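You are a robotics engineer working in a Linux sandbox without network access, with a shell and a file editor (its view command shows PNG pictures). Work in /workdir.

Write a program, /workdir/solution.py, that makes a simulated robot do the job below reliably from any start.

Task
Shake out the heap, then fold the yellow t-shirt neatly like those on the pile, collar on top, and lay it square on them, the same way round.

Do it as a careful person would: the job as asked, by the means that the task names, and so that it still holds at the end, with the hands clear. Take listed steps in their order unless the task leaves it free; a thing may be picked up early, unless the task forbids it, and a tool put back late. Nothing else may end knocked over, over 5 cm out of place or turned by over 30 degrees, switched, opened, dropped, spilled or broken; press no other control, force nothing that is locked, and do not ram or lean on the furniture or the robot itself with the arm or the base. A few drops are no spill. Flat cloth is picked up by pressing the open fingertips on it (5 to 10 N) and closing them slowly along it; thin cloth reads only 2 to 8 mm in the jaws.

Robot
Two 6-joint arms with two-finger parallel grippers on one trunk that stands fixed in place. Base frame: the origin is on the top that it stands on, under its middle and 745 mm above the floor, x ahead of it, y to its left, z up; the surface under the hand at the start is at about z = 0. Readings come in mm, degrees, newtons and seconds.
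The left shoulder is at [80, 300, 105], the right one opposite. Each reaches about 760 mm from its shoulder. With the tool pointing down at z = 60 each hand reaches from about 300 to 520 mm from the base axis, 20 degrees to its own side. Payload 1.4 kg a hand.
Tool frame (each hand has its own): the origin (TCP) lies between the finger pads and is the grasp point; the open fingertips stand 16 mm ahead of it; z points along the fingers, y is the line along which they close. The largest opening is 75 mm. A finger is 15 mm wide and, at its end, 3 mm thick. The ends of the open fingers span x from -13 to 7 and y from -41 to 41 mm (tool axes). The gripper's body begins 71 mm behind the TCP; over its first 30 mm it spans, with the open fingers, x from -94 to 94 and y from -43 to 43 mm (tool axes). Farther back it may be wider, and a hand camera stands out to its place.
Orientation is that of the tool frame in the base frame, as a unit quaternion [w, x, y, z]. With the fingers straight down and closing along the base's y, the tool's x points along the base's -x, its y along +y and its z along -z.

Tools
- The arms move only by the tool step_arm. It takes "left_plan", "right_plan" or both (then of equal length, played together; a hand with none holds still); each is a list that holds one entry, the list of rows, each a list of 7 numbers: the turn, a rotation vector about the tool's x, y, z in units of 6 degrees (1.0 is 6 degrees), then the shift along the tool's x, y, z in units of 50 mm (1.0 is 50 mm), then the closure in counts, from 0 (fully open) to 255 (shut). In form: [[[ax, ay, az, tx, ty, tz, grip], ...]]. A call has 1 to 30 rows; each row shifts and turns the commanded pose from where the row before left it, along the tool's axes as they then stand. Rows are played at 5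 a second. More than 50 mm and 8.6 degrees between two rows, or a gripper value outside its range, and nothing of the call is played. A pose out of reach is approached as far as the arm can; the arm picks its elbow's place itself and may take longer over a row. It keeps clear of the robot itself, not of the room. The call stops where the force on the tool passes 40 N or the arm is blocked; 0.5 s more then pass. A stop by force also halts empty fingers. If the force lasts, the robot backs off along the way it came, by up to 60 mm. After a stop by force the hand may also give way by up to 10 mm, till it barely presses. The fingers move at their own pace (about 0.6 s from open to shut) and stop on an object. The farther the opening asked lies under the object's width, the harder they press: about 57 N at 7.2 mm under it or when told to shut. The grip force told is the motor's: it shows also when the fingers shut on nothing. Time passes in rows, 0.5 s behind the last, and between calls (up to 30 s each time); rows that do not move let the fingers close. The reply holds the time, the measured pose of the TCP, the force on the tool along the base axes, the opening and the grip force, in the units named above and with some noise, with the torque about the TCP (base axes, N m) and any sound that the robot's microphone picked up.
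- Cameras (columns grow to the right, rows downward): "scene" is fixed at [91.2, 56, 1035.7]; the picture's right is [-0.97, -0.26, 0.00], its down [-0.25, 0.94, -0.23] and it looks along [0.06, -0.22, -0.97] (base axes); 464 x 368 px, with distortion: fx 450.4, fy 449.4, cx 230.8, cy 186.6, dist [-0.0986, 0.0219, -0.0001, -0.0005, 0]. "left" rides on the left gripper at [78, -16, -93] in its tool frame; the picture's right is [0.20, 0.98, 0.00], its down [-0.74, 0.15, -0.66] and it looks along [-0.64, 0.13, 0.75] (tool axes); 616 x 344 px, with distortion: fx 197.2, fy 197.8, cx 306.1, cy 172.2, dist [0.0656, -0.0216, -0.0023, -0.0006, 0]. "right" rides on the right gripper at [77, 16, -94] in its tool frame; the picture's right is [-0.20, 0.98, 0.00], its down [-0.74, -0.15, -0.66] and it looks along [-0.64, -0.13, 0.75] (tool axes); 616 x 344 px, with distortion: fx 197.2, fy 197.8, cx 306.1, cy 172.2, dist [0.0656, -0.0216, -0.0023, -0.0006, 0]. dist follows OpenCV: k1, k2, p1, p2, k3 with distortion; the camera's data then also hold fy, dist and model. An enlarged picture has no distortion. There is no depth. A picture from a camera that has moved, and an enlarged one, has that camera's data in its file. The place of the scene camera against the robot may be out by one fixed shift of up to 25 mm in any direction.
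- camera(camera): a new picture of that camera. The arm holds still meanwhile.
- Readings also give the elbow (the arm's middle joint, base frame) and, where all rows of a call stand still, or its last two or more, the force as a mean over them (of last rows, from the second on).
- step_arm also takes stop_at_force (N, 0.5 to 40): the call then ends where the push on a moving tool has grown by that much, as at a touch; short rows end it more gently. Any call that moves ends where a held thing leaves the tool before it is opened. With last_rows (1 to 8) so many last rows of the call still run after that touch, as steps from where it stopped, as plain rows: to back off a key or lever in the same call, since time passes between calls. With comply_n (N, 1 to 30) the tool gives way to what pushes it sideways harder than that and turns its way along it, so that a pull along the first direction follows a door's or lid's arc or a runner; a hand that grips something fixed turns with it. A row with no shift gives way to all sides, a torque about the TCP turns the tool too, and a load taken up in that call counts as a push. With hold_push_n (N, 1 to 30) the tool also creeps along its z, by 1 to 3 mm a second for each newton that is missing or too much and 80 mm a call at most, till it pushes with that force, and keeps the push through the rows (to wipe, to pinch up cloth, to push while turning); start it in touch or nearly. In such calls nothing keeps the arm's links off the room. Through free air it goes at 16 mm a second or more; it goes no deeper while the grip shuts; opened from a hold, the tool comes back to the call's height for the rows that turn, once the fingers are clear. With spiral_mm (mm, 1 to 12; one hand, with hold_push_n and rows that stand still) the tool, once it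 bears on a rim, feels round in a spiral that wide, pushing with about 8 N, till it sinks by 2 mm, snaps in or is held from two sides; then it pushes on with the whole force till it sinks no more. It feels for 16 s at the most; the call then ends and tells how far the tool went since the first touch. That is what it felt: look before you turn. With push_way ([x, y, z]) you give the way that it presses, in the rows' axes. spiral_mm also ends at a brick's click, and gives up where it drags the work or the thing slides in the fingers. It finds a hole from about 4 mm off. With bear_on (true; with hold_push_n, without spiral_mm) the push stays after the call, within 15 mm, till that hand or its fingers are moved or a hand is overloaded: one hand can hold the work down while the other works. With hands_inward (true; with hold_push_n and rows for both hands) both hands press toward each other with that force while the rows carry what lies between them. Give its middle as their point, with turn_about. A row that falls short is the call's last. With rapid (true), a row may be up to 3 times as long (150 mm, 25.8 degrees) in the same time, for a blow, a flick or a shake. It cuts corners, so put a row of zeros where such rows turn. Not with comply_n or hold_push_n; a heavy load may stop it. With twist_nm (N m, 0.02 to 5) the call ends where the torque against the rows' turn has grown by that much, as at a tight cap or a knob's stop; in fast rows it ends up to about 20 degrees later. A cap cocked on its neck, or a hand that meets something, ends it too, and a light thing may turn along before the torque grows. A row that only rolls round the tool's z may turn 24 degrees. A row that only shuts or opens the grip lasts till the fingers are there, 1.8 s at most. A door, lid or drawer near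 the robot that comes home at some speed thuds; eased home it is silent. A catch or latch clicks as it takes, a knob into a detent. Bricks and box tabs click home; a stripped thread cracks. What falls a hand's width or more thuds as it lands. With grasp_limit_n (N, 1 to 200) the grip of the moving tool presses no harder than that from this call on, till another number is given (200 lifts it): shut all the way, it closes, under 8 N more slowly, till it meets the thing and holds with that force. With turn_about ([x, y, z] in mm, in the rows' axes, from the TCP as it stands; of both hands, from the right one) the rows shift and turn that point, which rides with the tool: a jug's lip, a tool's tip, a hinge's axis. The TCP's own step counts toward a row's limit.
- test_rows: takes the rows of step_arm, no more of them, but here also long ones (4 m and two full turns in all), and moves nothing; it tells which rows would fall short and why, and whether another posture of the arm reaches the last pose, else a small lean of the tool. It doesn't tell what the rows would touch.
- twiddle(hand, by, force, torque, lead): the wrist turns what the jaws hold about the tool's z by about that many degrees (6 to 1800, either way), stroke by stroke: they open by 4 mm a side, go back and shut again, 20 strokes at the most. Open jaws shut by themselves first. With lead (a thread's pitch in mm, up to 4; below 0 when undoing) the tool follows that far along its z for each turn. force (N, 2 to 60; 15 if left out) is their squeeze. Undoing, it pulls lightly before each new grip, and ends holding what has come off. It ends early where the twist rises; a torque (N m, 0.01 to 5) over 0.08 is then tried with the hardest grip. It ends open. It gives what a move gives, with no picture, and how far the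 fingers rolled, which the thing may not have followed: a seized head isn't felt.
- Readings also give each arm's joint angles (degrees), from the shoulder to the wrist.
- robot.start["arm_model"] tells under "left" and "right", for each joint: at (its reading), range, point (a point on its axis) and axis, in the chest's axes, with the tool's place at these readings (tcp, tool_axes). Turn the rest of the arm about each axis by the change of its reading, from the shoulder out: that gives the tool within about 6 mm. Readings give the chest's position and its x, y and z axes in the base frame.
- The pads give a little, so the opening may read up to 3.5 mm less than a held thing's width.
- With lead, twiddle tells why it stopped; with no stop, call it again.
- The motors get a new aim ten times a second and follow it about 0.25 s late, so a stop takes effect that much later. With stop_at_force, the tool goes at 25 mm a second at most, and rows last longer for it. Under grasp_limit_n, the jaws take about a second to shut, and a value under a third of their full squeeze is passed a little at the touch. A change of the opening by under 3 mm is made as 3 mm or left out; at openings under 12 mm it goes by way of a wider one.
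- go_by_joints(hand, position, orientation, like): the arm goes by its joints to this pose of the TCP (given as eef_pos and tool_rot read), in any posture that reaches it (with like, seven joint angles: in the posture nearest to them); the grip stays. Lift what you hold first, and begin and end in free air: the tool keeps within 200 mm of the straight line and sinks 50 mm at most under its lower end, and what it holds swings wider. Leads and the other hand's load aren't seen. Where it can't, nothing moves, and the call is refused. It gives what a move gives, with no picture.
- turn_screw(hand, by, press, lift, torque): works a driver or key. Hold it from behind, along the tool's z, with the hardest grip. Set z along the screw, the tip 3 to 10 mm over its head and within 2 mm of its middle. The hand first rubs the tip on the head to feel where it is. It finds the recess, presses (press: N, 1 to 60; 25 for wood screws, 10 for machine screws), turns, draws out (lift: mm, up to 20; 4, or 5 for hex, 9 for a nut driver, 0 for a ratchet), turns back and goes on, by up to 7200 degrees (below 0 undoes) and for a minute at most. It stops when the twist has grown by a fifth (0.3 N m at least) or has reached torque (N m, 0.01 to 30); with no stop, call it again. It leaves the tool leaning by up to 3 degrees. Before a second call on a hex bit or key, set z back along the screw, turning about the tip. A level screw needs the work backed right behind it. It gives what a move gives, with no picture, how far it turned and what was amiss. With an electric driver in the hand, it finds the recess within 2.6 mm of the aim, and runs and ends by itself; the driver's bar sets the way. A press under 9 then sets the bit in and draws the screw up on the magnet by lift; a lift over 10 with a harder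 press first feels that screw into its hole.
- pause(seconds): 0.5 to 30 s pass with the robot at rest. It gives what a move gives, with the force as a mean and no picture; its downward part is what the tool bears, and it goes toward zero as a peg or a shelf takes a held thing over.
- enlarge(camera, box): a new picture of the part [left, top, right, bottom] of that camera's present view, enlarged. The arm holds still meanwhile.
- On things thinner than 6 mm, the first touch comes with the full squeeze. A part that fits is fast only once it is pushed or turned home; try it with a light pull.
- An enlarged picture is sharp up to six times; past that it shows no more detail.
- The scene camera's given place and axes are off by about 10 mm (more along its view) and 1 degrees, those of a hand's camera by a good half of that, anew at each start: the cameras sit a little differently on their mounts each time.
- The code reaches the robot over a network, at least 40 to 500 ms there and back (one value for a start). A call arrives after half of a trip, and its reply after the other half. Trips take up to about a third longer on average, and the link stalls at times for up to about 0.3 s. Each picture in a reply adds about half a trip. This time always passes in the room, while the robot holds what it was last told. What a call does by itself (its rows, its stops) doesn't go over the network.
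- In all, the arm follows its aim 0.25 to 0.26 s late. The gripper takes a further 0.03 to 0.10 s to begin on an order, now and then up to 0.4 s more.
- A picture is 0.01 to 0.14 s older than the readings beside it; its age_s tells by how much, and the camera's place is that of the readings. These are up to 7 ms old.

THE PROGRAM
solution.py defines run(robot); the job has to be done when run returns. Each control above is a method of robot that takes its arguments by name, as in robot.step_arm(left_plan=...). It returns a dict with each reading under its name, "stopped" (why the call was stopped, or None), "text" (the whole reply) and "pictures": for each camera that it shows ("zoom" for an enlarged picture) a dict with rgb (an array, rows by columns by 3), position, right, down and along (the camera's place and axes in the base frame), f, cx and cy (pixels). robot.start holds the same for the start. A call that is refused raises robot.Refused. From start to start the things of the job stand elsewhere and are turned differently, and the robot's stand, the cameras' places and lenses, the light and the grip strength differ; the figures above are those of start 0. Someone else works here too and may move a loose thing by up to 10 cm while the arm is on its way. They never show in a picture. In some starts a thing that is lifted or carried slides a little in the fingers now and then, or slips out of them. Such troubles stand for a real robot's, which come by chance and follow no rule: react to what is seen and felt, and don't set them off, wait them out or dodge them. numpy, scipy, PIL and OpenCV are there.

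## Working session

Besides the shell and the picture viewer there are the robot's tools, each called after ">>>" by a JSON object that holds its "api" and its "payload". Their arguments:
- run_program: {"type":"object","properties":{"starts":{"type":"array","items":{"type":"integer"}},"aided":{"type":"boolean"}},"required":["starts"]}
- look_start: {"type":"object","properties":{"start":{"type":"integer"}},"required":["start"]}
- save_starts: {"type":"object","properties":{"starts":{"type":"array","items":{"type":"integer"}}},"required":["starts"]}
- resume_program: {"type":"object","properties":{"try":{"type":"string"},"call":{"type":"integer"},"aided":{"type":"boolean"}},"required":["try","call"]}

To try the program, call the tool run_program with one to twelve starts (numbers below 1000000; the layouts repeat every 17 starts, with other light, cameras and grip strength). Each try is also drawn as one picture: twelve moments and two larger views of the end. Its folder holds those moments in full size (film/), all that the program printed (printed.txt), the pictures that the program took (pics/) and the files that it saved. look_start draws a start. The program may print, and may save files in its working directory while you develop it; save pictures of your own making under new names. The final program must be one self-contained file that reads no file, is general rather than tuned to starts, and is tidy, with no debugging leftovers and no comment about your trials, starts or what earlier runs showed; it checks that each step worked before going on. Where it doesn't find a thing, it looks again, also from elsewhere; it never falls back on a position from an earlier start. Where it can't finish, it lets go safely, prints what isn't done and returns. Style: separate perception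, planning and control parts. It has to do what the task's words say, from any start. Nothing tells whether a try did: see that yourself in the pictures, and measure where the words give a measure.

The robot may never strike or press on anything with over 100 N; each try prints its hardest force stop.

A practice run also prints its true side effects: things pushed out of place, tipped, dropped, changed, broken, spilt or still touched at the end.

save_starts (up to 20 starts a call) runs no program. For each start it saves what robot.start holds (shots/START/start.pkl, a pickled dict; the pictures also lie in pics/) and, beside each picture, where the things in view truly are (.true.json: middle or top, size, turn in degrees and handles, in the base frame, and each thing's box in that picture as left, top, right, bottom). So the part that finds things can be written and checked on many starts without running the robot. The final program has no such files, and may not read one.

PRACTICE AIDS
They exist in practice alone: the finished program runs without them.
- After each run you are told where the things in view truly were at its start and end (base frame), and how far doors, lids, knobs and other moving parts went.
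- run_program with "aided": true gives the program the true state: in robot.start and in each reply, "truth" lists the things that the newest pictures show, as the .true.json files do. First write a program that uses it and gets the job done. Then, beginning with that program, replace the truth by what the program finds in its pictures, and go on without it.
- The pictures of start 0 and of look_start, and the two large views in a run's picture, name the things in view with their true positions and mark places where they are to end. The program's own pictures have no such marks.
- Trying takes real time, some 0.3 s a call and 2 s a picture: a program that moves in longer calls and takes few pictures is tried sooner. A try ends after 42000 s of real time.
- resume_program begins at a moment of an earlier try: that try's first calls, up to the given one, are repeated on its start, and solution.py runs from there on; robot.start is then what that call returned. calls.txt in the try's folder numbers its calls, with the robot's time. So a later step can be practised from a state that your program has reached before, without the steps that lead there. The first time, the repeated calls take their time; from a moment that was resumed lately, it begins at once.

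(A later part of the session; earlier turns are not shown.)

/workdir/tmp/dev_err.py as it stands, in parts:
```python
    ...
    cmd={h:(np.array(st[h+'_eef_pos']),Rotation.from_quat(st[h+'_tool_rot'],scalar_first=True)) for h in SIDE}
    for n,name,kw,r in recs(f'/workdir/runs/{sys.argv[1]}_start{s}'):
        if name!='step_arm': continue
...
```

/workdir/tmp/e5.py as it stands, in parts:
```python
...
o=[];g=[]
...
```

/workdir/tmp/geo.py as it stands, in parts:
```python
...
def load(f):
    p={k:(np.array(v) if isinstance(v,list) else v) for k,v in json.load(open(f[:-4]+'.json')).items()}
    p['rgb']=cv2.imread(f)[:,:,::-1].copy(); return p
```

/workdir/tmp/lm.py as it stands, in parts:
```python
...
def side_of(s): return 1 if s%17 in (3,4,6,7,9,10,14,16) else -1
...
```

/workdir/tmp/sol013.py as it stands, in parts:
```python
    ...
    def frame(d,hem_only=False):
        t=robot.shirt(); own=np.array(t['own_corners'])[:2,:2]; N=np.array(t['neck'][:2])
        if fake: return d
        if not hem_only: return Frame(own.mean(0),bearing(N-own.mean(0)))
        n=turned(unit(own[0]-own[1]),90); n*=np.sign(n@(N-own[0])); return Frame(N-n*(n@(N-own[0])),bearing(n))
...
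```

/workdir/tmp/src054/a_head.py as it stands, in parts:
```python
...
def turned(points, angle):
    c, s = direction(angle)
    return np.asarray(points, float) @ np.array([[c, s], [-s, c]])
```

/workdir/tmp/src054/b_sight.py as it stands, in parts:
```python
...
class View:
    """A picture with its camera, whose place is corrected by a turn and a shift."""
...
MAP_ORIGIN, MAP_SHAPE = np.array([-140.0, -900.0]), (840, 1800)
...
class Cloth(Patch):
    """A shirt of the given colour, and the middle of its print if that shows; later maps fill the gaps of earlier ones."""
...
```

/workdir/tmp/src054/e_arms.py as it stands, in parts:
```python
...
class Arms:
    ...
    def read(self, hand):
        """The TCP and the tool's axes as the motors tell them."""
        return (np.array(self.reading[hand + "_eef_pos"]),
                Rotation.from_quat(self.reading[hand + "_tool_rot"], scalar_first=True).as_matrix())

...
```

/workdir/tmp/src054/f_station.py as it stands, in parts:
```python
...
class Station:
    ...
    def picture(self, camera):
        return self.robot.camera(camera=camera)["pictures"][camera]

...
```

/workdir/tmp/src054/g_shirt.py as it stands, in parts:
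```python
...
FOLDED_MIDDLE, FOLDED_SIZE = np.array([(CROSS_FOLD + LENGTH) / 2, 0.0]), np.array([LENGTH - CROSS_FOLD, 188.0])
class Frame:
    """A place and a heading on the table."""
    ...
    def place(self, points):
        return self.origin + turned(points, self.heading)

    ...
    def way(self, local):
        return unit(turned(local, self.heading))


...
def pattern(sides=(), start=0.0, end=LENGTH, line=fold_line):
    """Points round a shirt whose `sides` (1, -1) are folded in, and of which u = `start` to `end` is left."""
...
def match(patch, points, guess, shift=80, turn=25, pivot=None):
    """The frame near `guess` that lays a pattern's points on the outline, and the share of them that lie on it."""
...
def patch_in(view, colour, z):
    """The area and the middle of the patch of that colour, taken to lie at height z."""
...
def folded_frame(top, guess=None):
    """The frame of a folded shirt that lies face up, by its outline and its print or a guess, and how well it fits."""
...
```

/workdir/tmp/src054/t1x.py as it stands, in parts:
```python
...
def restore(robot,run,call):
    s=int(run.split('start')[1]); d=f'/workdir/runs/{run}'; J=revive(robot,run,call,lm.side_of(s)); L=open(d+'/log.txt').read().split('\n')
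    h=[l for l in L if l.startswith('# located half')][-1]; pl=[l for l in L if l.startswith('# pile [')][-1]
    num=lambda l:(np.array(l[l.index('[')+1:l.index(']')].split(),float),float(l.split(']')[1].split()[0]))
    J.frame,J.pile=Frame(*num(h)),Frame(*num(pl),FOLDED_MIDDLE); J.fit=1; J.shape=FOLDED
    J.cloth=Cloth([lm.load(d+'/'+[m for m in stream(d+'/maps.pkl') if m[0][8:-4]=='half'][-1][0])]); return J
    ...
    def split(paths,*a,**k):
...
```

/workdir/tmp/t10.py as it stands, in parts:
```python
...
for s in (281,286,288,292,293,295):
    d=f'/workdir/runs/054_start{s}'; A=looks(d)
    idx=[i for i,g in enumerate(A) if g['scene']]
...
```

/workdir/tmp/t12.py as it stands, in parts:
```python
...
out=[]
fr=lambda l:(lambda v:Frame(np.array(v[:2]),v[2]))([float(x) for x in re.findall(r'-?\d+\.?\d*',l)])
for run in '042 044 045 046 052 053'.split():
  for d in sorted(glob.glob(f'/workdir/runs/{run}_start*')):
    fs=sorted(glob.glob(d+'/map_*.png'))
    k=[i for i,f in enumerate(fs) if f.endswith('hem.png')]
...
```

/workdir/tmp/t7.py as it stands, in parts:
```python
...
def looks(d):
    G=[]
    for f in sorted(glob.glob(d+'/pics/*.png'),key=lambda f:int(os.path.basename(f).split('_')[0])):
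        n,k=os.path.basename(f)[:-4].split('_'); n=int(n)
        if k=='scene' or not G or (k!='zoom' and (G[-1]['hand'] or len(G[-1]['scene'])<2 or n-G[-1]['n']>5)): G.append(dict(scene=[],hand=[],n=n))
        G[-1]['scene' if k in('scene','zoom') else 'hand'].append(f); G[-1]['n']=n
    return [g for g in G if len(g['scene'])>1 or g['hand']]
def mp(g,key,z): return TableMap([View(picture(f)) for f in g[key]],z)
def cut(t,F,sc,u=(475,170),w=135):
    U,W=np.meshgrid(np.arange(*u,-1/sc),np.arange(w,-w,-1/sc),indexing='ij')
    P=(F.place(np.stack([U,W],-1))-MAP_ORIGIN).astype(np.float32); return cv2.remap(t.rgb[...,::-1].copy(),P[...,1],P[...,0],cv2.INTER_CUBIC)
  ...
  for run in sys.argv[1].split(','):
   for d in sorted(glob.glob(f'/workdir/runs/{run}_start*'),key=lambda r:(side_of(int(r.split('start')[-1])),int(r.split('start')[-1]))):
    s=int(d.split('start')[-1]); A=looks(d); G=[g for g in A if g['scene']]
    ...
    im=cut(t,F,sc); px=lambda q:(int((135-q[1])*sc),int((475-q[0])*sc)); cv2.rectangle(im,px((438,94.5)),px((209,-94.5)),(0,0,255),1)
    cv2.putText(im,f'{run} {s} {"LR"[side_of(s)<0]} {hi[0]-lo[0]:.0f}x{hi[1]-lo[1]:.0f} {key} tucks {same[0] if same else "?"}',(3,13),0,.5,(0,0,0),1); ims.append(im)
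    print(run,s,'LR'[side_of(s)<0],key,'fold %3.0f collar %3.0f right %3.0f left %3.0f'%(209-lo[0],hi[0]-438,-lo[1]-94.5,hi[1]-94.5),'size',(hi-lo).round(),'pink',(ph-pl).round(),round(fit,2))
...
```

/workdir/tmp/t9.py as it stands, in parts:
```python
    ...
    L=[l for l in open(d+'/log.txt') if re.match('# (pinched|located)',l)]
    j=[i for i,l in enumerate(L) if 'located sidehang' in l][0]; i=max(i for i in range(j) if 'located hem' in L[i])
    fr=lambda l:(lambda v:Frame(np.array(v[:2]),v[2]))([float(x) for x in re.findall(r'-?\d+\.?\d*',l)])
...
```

View /workdir/tmp/a.png

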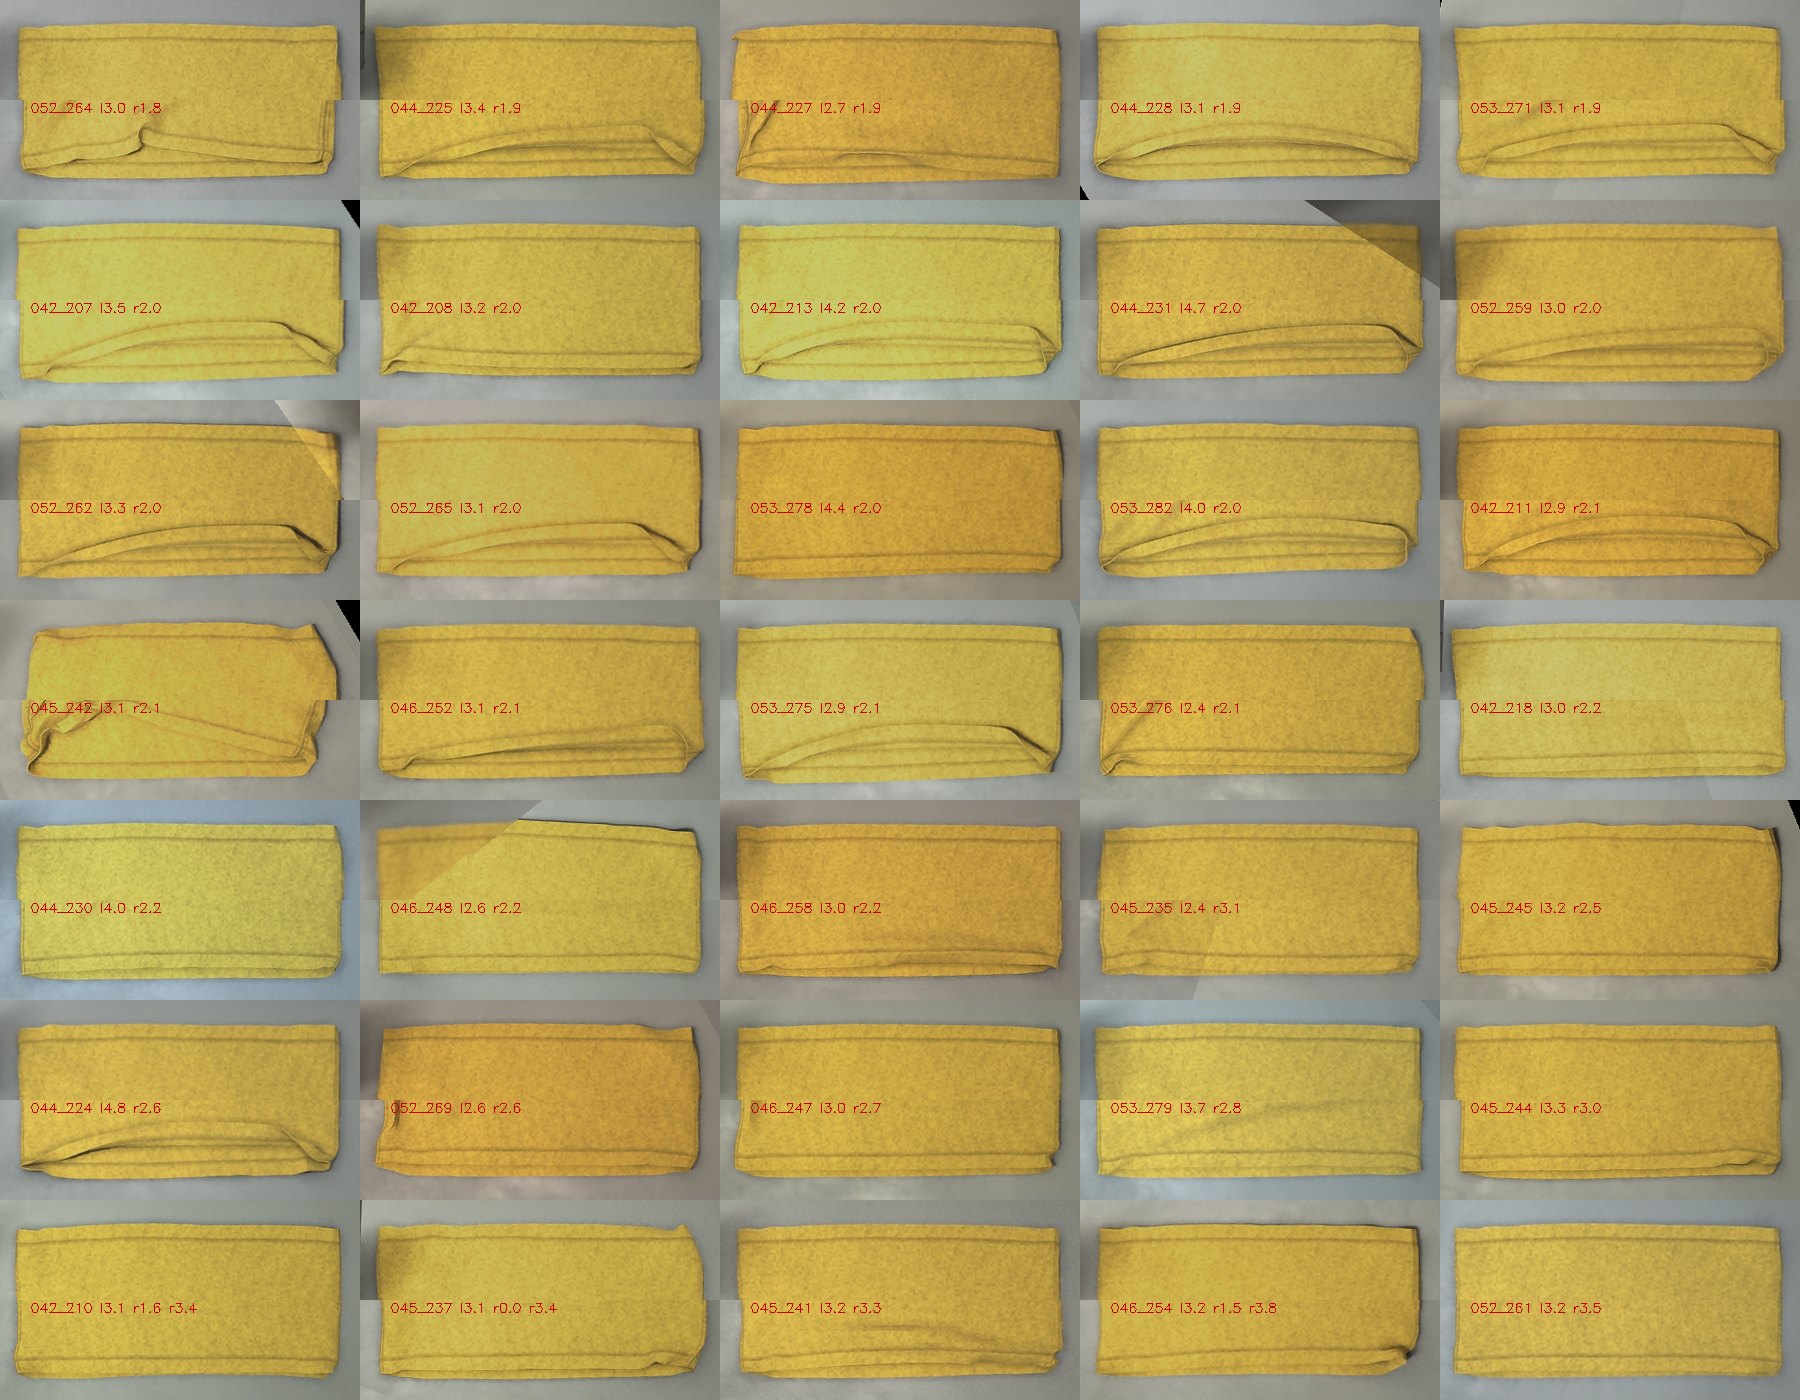

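View /workdir/tmp/c.png

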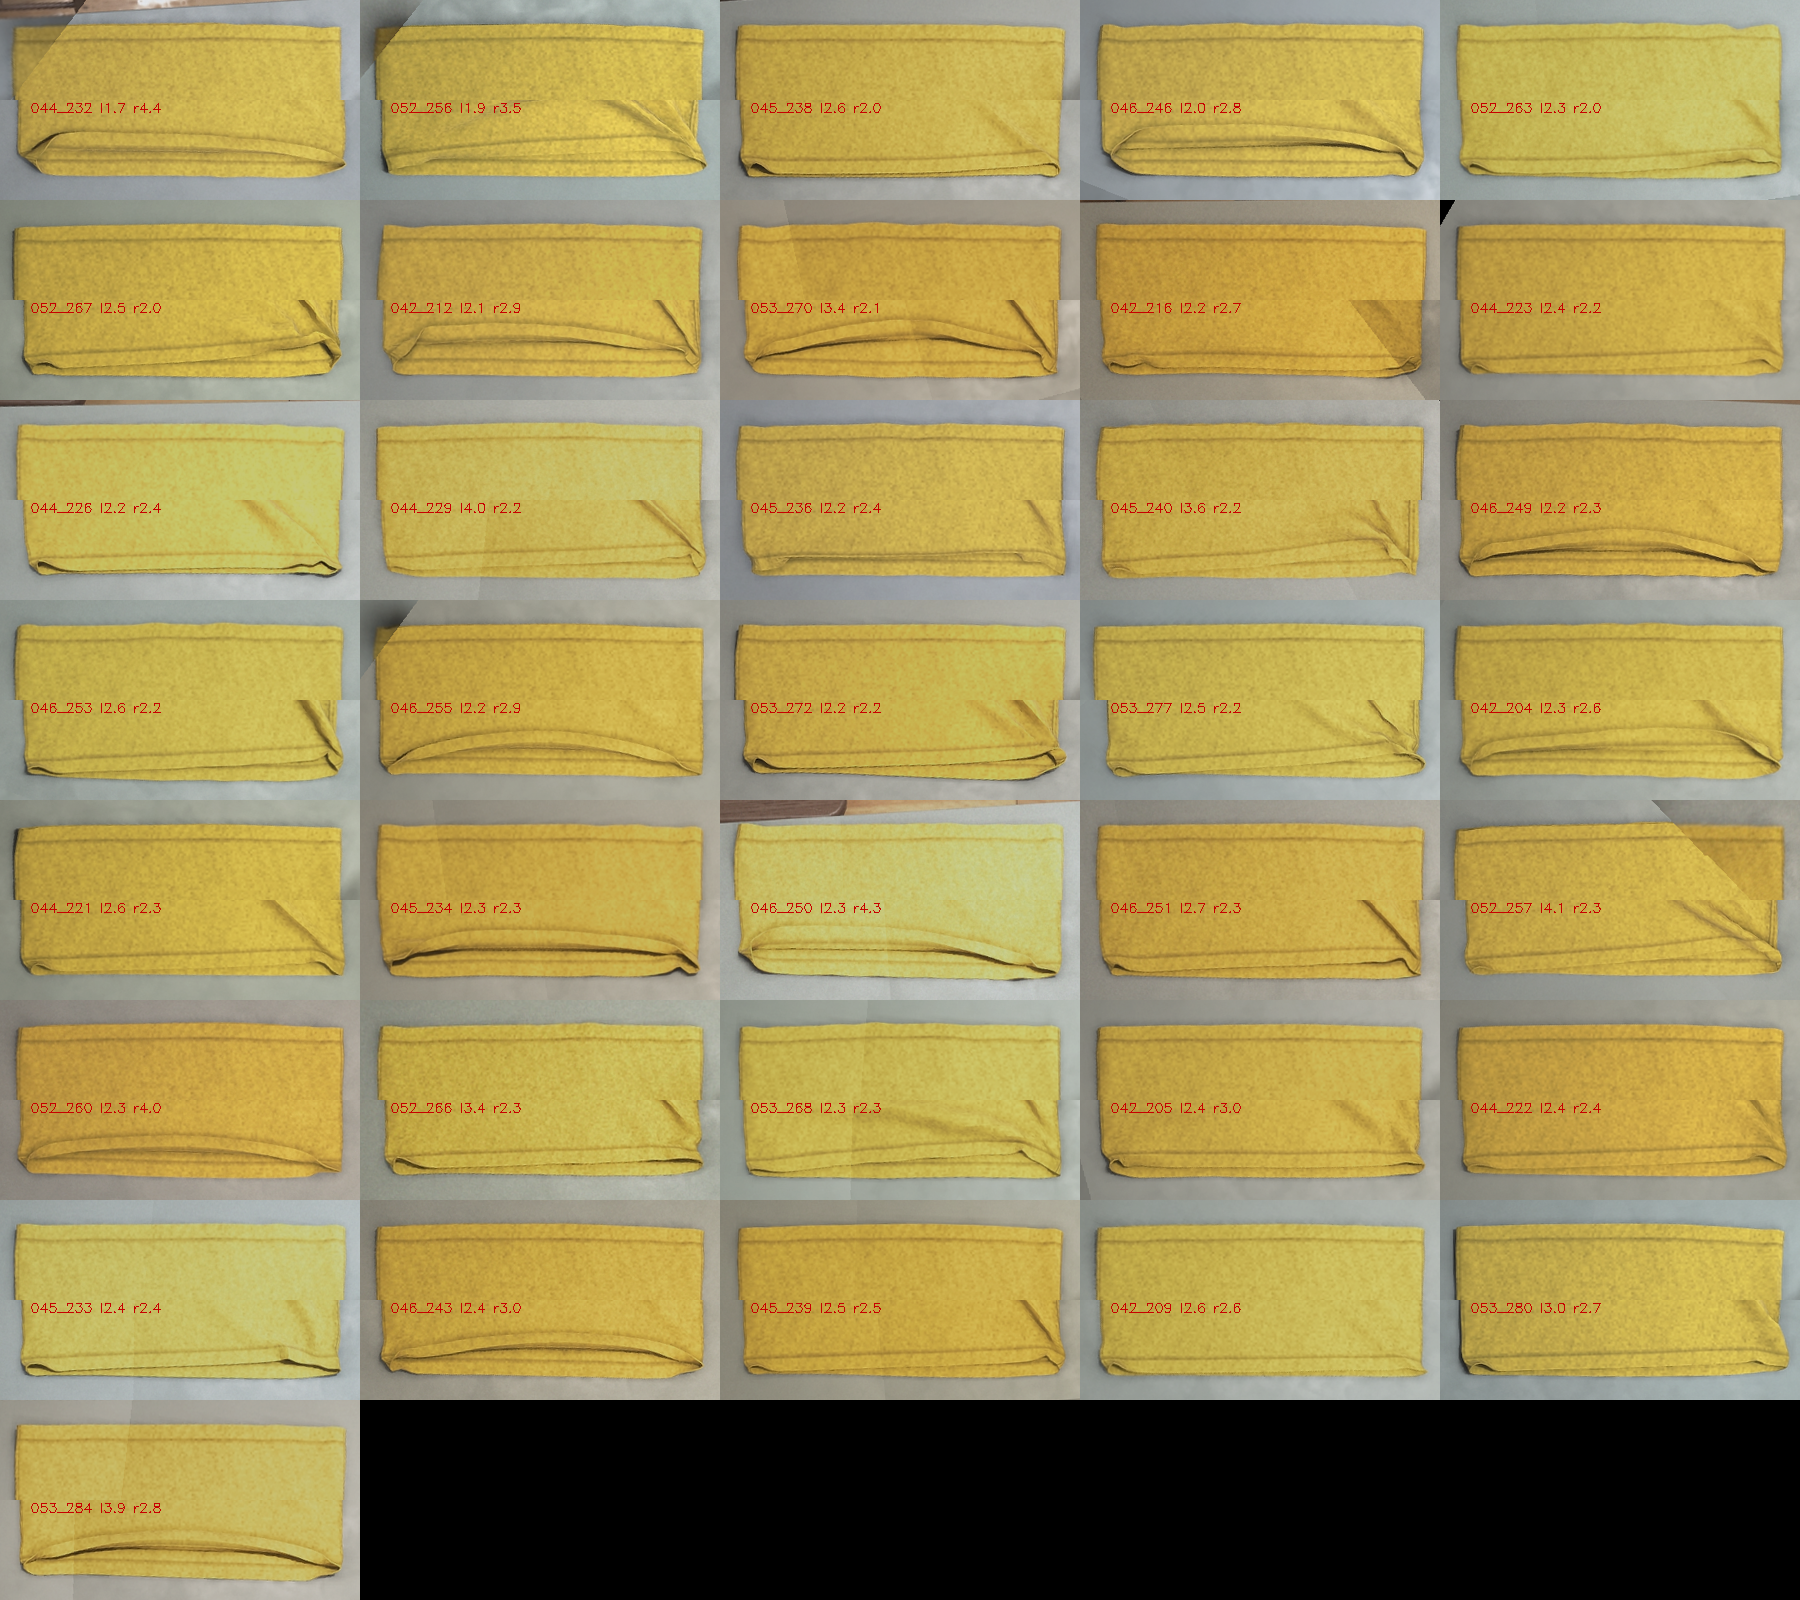

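```bash
cd /workdir/tmp; cat > t14.py <<'E'
from t7 import *
sc=1.9; ims=[]
for s in sys.argv[2].split(','):
    d=f'/workdir/runs/{sys.argv[1]}_start{s}'; A=looks(d); G=[g for g in A if g['scene']]
    k=len(G)-1
    while patch_in(View(picture(G[k]['scene'][0])),pink,44.)[0]<14000: k-=1
    g=G[k+1]; key='hand' if g['hand'] and G[k]['hand'] else 'scene'
    p=Cloth([mp(G[k],key,44.)],pink); t=mp(g,key,66.); F,_=folded_frame(p); im=cut(t,F,sc)
    px=lambda q:(int((135-q[1])*sc),int((475-q[0])*sc)); cv2.rectangle(im,px((438,94.5)),px((209,-94.5)),(0,0,255),1)
    cv2.putText(im,s+key,(3,13),0,.5,(0,0,0),1); ims.append(im)
cv2.imwrite('a.png',np.vstack([np.hstack(ims[i:i+3]) for i in (0,3)]))
E
python t14.py 054 281,286,288,292,293,295
```

```text
(no output)
```

View /workdir/tmp/a.png

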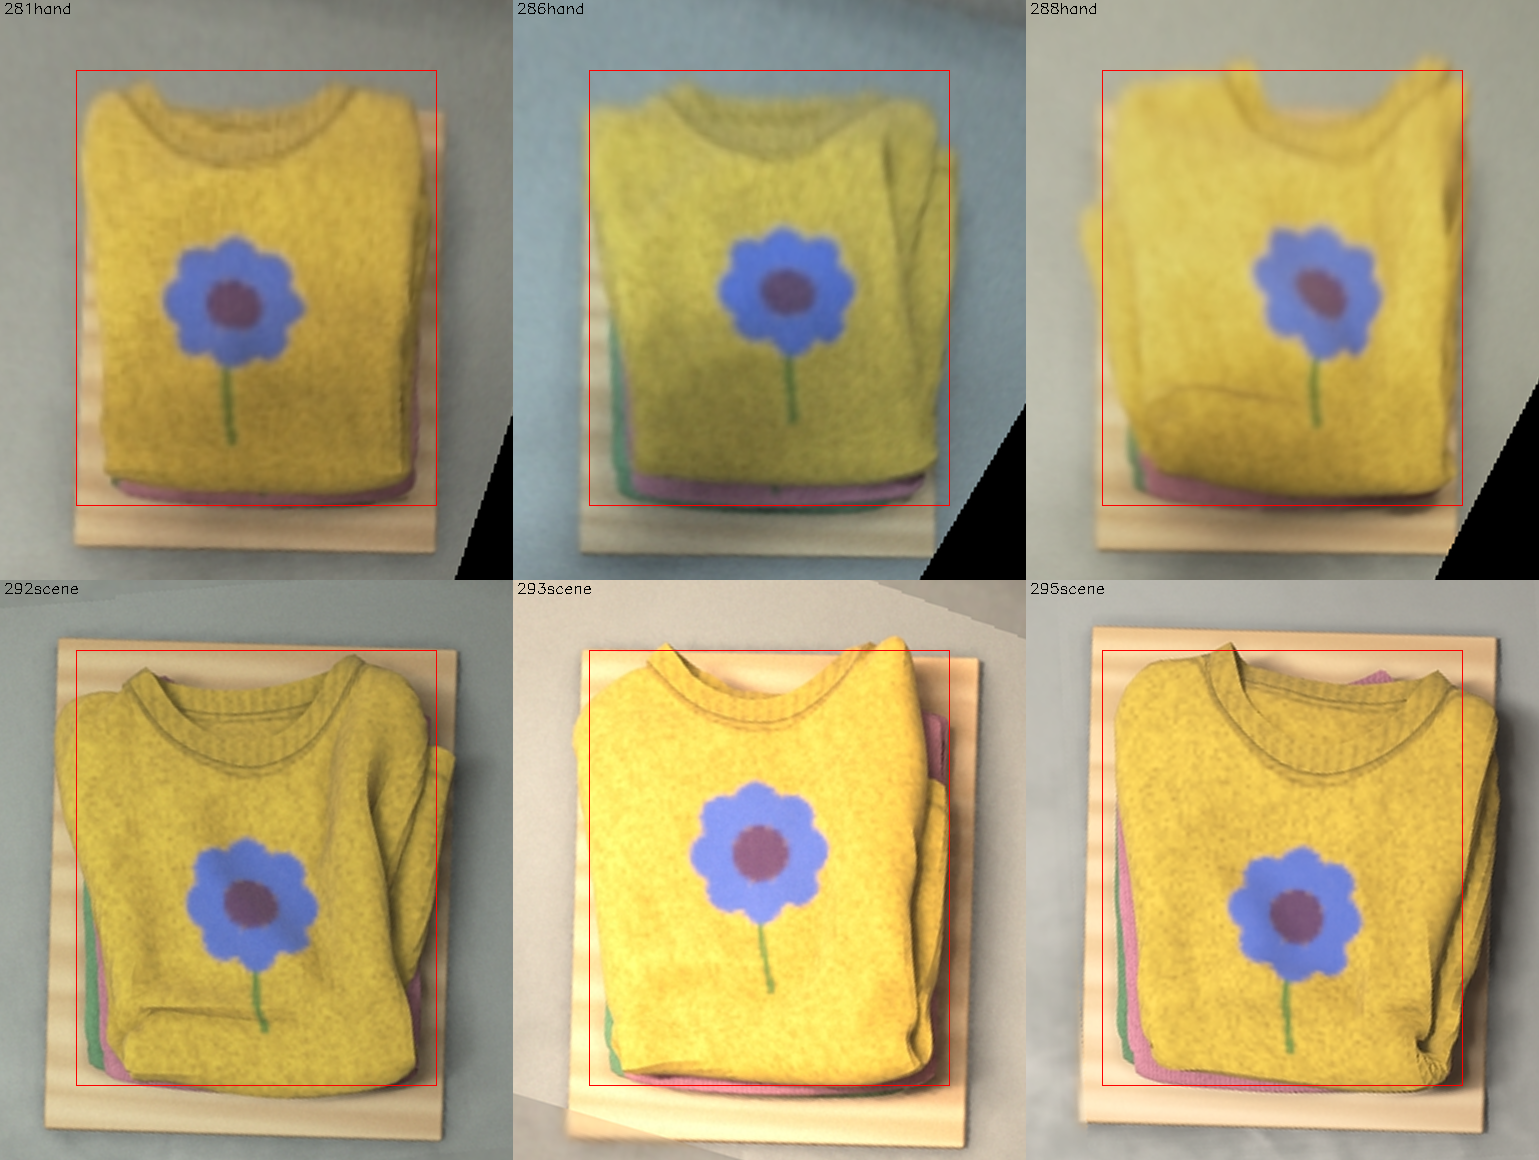

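```bash
cd /workdir/tmp; cat > t15.py <<'E'
from t7 import *
out=pickle.load(open('t9.pkl','rb'))
items=[(o['name'],Cloth([load(o['before'])]),o['F0']) for o in out]
for s in (281,286,288,292,293,295):
    d=f'/workdir/runs/054_start{s}'; A=looks(d)
    idx=[i for i,g in enumerate(A) if g['scene']]
    first=max(i for i,j in zip(idx,idx[1:]) if j-i>8); g=A[first]
    C=Cloth([mp(g,'scene',4.)]+([mp(g,'hand',4.)] if g['hand'] else []))
    items.append((f'054_{s}',C,match(C,pattern(),Frame([160,0],3))[0]))
def lines(cloth,frame):
    edge = np.array([cloth.edge(frame.place([0, v]), frame.way([-1, 0]), 3.0, 25.0) for v in range(-130, 131, 10)])
    points = edge[:, None, None] + turned(np.stack(np.meshgrid(range(2, 66), range(-4, 5, 2)), -1), frame.heading)
    green = cv2.GaussianBlur(cloth.rgb[..., 1].astype(np.float32), (0, 0), 0.8)
    shade = ndimage.map_coordinates(green, np.moveaxis(points - MAP_ORIGIN, -1, 0), order=1).mean(1)
    return np.minimum(shade[:, :-8], shade[:, 8:]) / np.maximum(shade[:, 4:-4], 1) - 1
D={n:lines(c,F) for n,c,F in items}; pickle.dump(D,open('t15.pkl','wb'))
E
python t15.py; cat > t16.py <<'E'
import pickle,numpy as np
D=pickle.load(open('t15.pkl','rb'))
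G='252 191 242 264 259 194 293 203 265 196 247 207 190 211 224 288 262 282 213 275 231 271 225 228'.split(); M='227 258 241'.split()
def sc(d,u): return np.median(d[7:-7,u-6:].max(1))
for n,d in sorted(D.items(),key=lambda x:-sc(x[1],30)): print(n,'GAPE' if n[-3:] in G else 'mild' if n[-3:] in M else '    ',[round(float(sc(d,u)),3) for u in (26,28,30,33)],'all',round(float(sc(d,6)),3),'ratio',round(float(sc(d,30)/sc(d,6)),2))
E
python t16.py
```

```text
040_190 GAPE [0.204, 0.204, 0.204, 0.204] all 0.204 ratio 1.0
044_231 GAPE [0.2, 0.2, 0.2, 0.2] all 0.2 ratio 1.0
052_262 GAPE [0.189, 0.189, 0.189, 0.189] all 0.189 ratio 1.0
054_293 GAPE [0.183, 0.183, 0.183, 0.183] all 0.183 ratio 1.0
044_224 GAPE [0.151, 0.151, 0.151, 0.131] all 0.161 ratio 0.94
054_288 GAPE [0.139, 0.134, 0.134, 0.134] all 0.142 ratio 0.95
052_265 GAPE [0.14, 0.14, 0.133, 0.126] all 0.143 ratio 0.93
053_271 GAPE [0.131, 0.131, 0.131, 0.112] all 0.145 ratio 0.9
046_247 GAPE [0.131, 0.131, 0.131, 0.131] all 0.167 ratio 0.78
053_282 GAPE [0.13, 0.13, 0.13, 0.13] all 0.152 ratio 0.86
052_259 GAPE [0.129, 0.129, 0.127, 0.089] all 0.154 ratio 0.82
040_191 GAPE [0.123, 0.123, 0.123, 0.123] all 0.159 ratio 0.77
042_207 GAPE [0.118, 0.118, 0.118, 0.097] all 0.124 ratio 0.96
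042_211 GAPE [0.116, 0.116, 0.116, 0.116] all 0.164 ratio 0.71
053_275 GAPE [0.115, 0.115, 0.115, 0.115] all 0.134 ratio 0.86
052_264 GAPE [0.122, 0.112, 0.112, 0.112] all 0.143 ratio 0.78
044_228 GAPE [0.11, 0.11, 0.11, 0.093] all 0.144 ratio 0.77
040_194 GAPE [0.109, 0.109, 0.109, 0.105] all 0.158 ratio 0.69
042_213 GAPE [0.105, 0.105, 0.105, 0.105] all 0.128 ratio 0.82
040_196 GAPE [0.117, 0.102, 0.092, 0.057] all 0.132 ratio 0.7
044_225 GAPE [0.122, 0.122, 0.091, 0.077] all 0.181 ratio 0.5
045_242 GAPE [0.082, 0.082, 0.082, 0.082] all 0.155 ratio 0.53
045_241 mild [0.164, 0.164, 0.081, 0.063] all 0.164 ratio 0.5
046_252 GAPE [0.189, 0.176, 0.079, 0.079] all 0.3 ratio 0.26
040_203 GAPE [0.08, 0.07, 0.069, 0.063] all 0.153 ratio 0.46
040_197      [0.034, 0.034, 0.034, 0.024] all 0.054 ratio 0.64
046_258 mild [0.107, 0.044, 0.03, 0.03] all 0.163 ratio 0.18
044_227 mild [0.097, 0.067, 0.028, 0.027] all 0.147 ratio 0.19
040_193      [0.112, 0.035, 0.027, 0.027] all 0.154 ratio 0.18
045_235      [0.028, 0.027, 0.027, 0.027] all 0.149 ratio 0.18
053_279      [0.101, 0.027, 0.027, 0.027] all 0.142 ratio 0.19
053_276      [0.034, 0.027, 0.027, 0.026] all 0.15 ratio 0.18
045_245      [0.025, 0.025, 0.025, 0.022] all 0.151 ratio 0.17
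054_281      [0.06, 0.024, 0.024, 0.024] all 0.144 ratio 0.17
052_269      [0.147, 0.027, 0.024, 0.024] all 0.15 ratio 0.16
044_230      [0.104, 0.023, 0.023, 0.023] all 0.145 ratio 0.16
054_295      [0.026, 0.026, 0.023, 0.023] all 0.147 ratio 0.16
045_237      [0.039, 0.023, 0.023, 0.023] all 0.151 ratio 0.15
053_278      [0.023, 0.023, 0.023, 0.023] all 0.157 ratio 0.15
042_208      [0.022, 0.022, 0.022, 0.022] all 0.144 ratio 0.16
042_210      [0.022, 0.022, 0.022, 0.02] all 0.152 ratio 0.15
052_261      [0.022, 0.022, 0.022, 0.022] all 0.144 ratio 0.15
045_244      [0.021, 0.021, 0.021, 0.021] all 0.155 ratio 0.14
054_286      [0.02, 0.02, 0.02, 0.02] all 0.154 ratio 0.13
046_248      [0.019, 0.019, 0.019, 0.019] all 0.142 ratio 0.13
042_218      [0.019, 0.019, 0.019, 0.019] all 0.128 ratio 0.15
046_254      [0.068, 0.02, 0.019, 0.019] all 0.149 ratio 0.13
054_292      [0.142, 0.058, 0.015, 0.015] all 0.142 ratio 0.11
```

```bash
cd /workdir/runs; for d in 04[2456]_start* 05[23]_start*; do echo $d $(grep -E "^# (located|Slipped|Missed)" $d/log.txt | awk '{print ($2=="located")?$3:$2}' | tr '\n' ' '); done | grep -v ": *$" | grep -vE "start[0-9]+ cuff cuff hem hem (side|sidehang)"; cd ../tmp; python - <<'E'
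from t7 import *
for s in (273,274,283,285,287,289):
    A=looks(f'/workdir/runs/054_start{s}'); print(s,[g['n'] for g in A if g['scene']])
E
head -5 ../runs/054_start288/calls.txt; grep -n -i "stop" ../runs/054_start273/calls.txt | head -20; cat ../runs/054_start273/printed.txt; ls ../runs/054_start273
```

```text
042_start206 cuff cuff Slipped
044_start227 cuff hem hem sidehang rehang side half
045_start242 cuff cuff cuff hem hem sidehang rehang rehang rehang side half
046_start246 cuff cuff hem cuff cuff hem side side half
046_start247 cuff cuff hem cuff cuff Missed hem hem sidehang rehang side half
052_start267 cuff cuff hem cuff cuff Missed hem hem hem Missed hem hem cuff cuff cuff hem cuff
053_start276 cuff cuff Slipped cuff cuff hem sidehang rehang side half
273 [71, 82, 107, 153, 174, 210, 227, 244, 270, 296, 311, 329, 333]
274 [65, 68, 96, 142, 163, 204, 222, 239, 255, 270, 290, 295]
283 [54, 65, 94, 146, 168, 212, 235, 255, 274, 292, 308, 312]
285 [64, 77, 107, 153, 173, 208, 226, 241, 261, 275, 290, 293]
287 [45, 52, 84, 130, 150, 186, 204, 219, 233, 247, 259, 276, 280]
289 [69, 73, 102, 148, 169, 205, 223, 238, 265, 279, 297, 305, 308, 325]
1 0.9 s step_arm
2 4.0 s step_arm
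3 5.0 s go_by_joints
4 6.0 s go_by_joints
5 6.2 s camera
The shirt lies folded on the pile.
calls.txt
film
film.png
pics
printed.txt
solution.py
```

```bash
cd /workdir/tmp; cat > t17.py <<'E'
from t7 import *
import re
def crop(rgb,F,u,v,sc):
    U,W=np.meshgrid(np.arange(u[1],u[0],-1/sc),np.arange(v[1],v[0],-1/sc),indexing='ij')
    P=(F.place(np.stack([U,W],-1))-MAP_ORIGIN).astype(np.float32); return cv2.remap(rgb[...,::-1].copy(),P[...,1],P[...,0],cv2.INTER_CUBIC)
nums=lambda l:[float(x) for x in re.findall(r'-?\d+\.?\d*',l)]
fr=lambda l:(lambda v:Frame(np.array(v[:2]),v[2]))(nums(l))
ims=[]; sc=1.2
for run in sys.argv[1].split(','):
  for d in sorted(glob.glob(f'/workdir/runs/{run}_start*')):
    s=int(d.split('start')[-1])
    if side_of(s)!=int(sys.argv[2]): continue
    fs=sorted(glob.glob(d+'/map_*.png')); T=open(d+'/log.txt').read().split('\n')
    last=lambda n:[f for f in fs if f.endswith(n+'.png')][-1]; line=lambda n:[l for l in T if l.startswith('# '+n)][-1]
    try:
        v=nums(line('pile [')); P=Frame(np.array(v[:2]),v[2],FOLDED_MIDDLE); S=fr(line('located side '))
        top=([f for f in fs if f.endswith('before.png')] or [last('top')])[0]
        a=crop(load(last('_side')).rgb,S,(-20,460),(-125,125),sc)[:,::-1]; b=crop(load(last('half')).rgb,fr(line('located half')),(190,460),(-125,125),sc)[:,::-1]; c=crop(load(top).rgb,P,(190,460),(-125,125),sc)
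    except IndexError: continue
    im=np.vstack([b,c]).copy(); cv2.putText(im,f'{run} {s}',(3,13),0,.5,(0,0,200),1); ims.append(im)
while len(ims)%6: ims.append(ims[0]*0)
cv2.imwrite('a.png',np.vstack([np.hstack(ims[i:i+6]) for i in range(0,len(ims),6)]))
E
python t17.py 052,053 1
```

```text
(no output)
```

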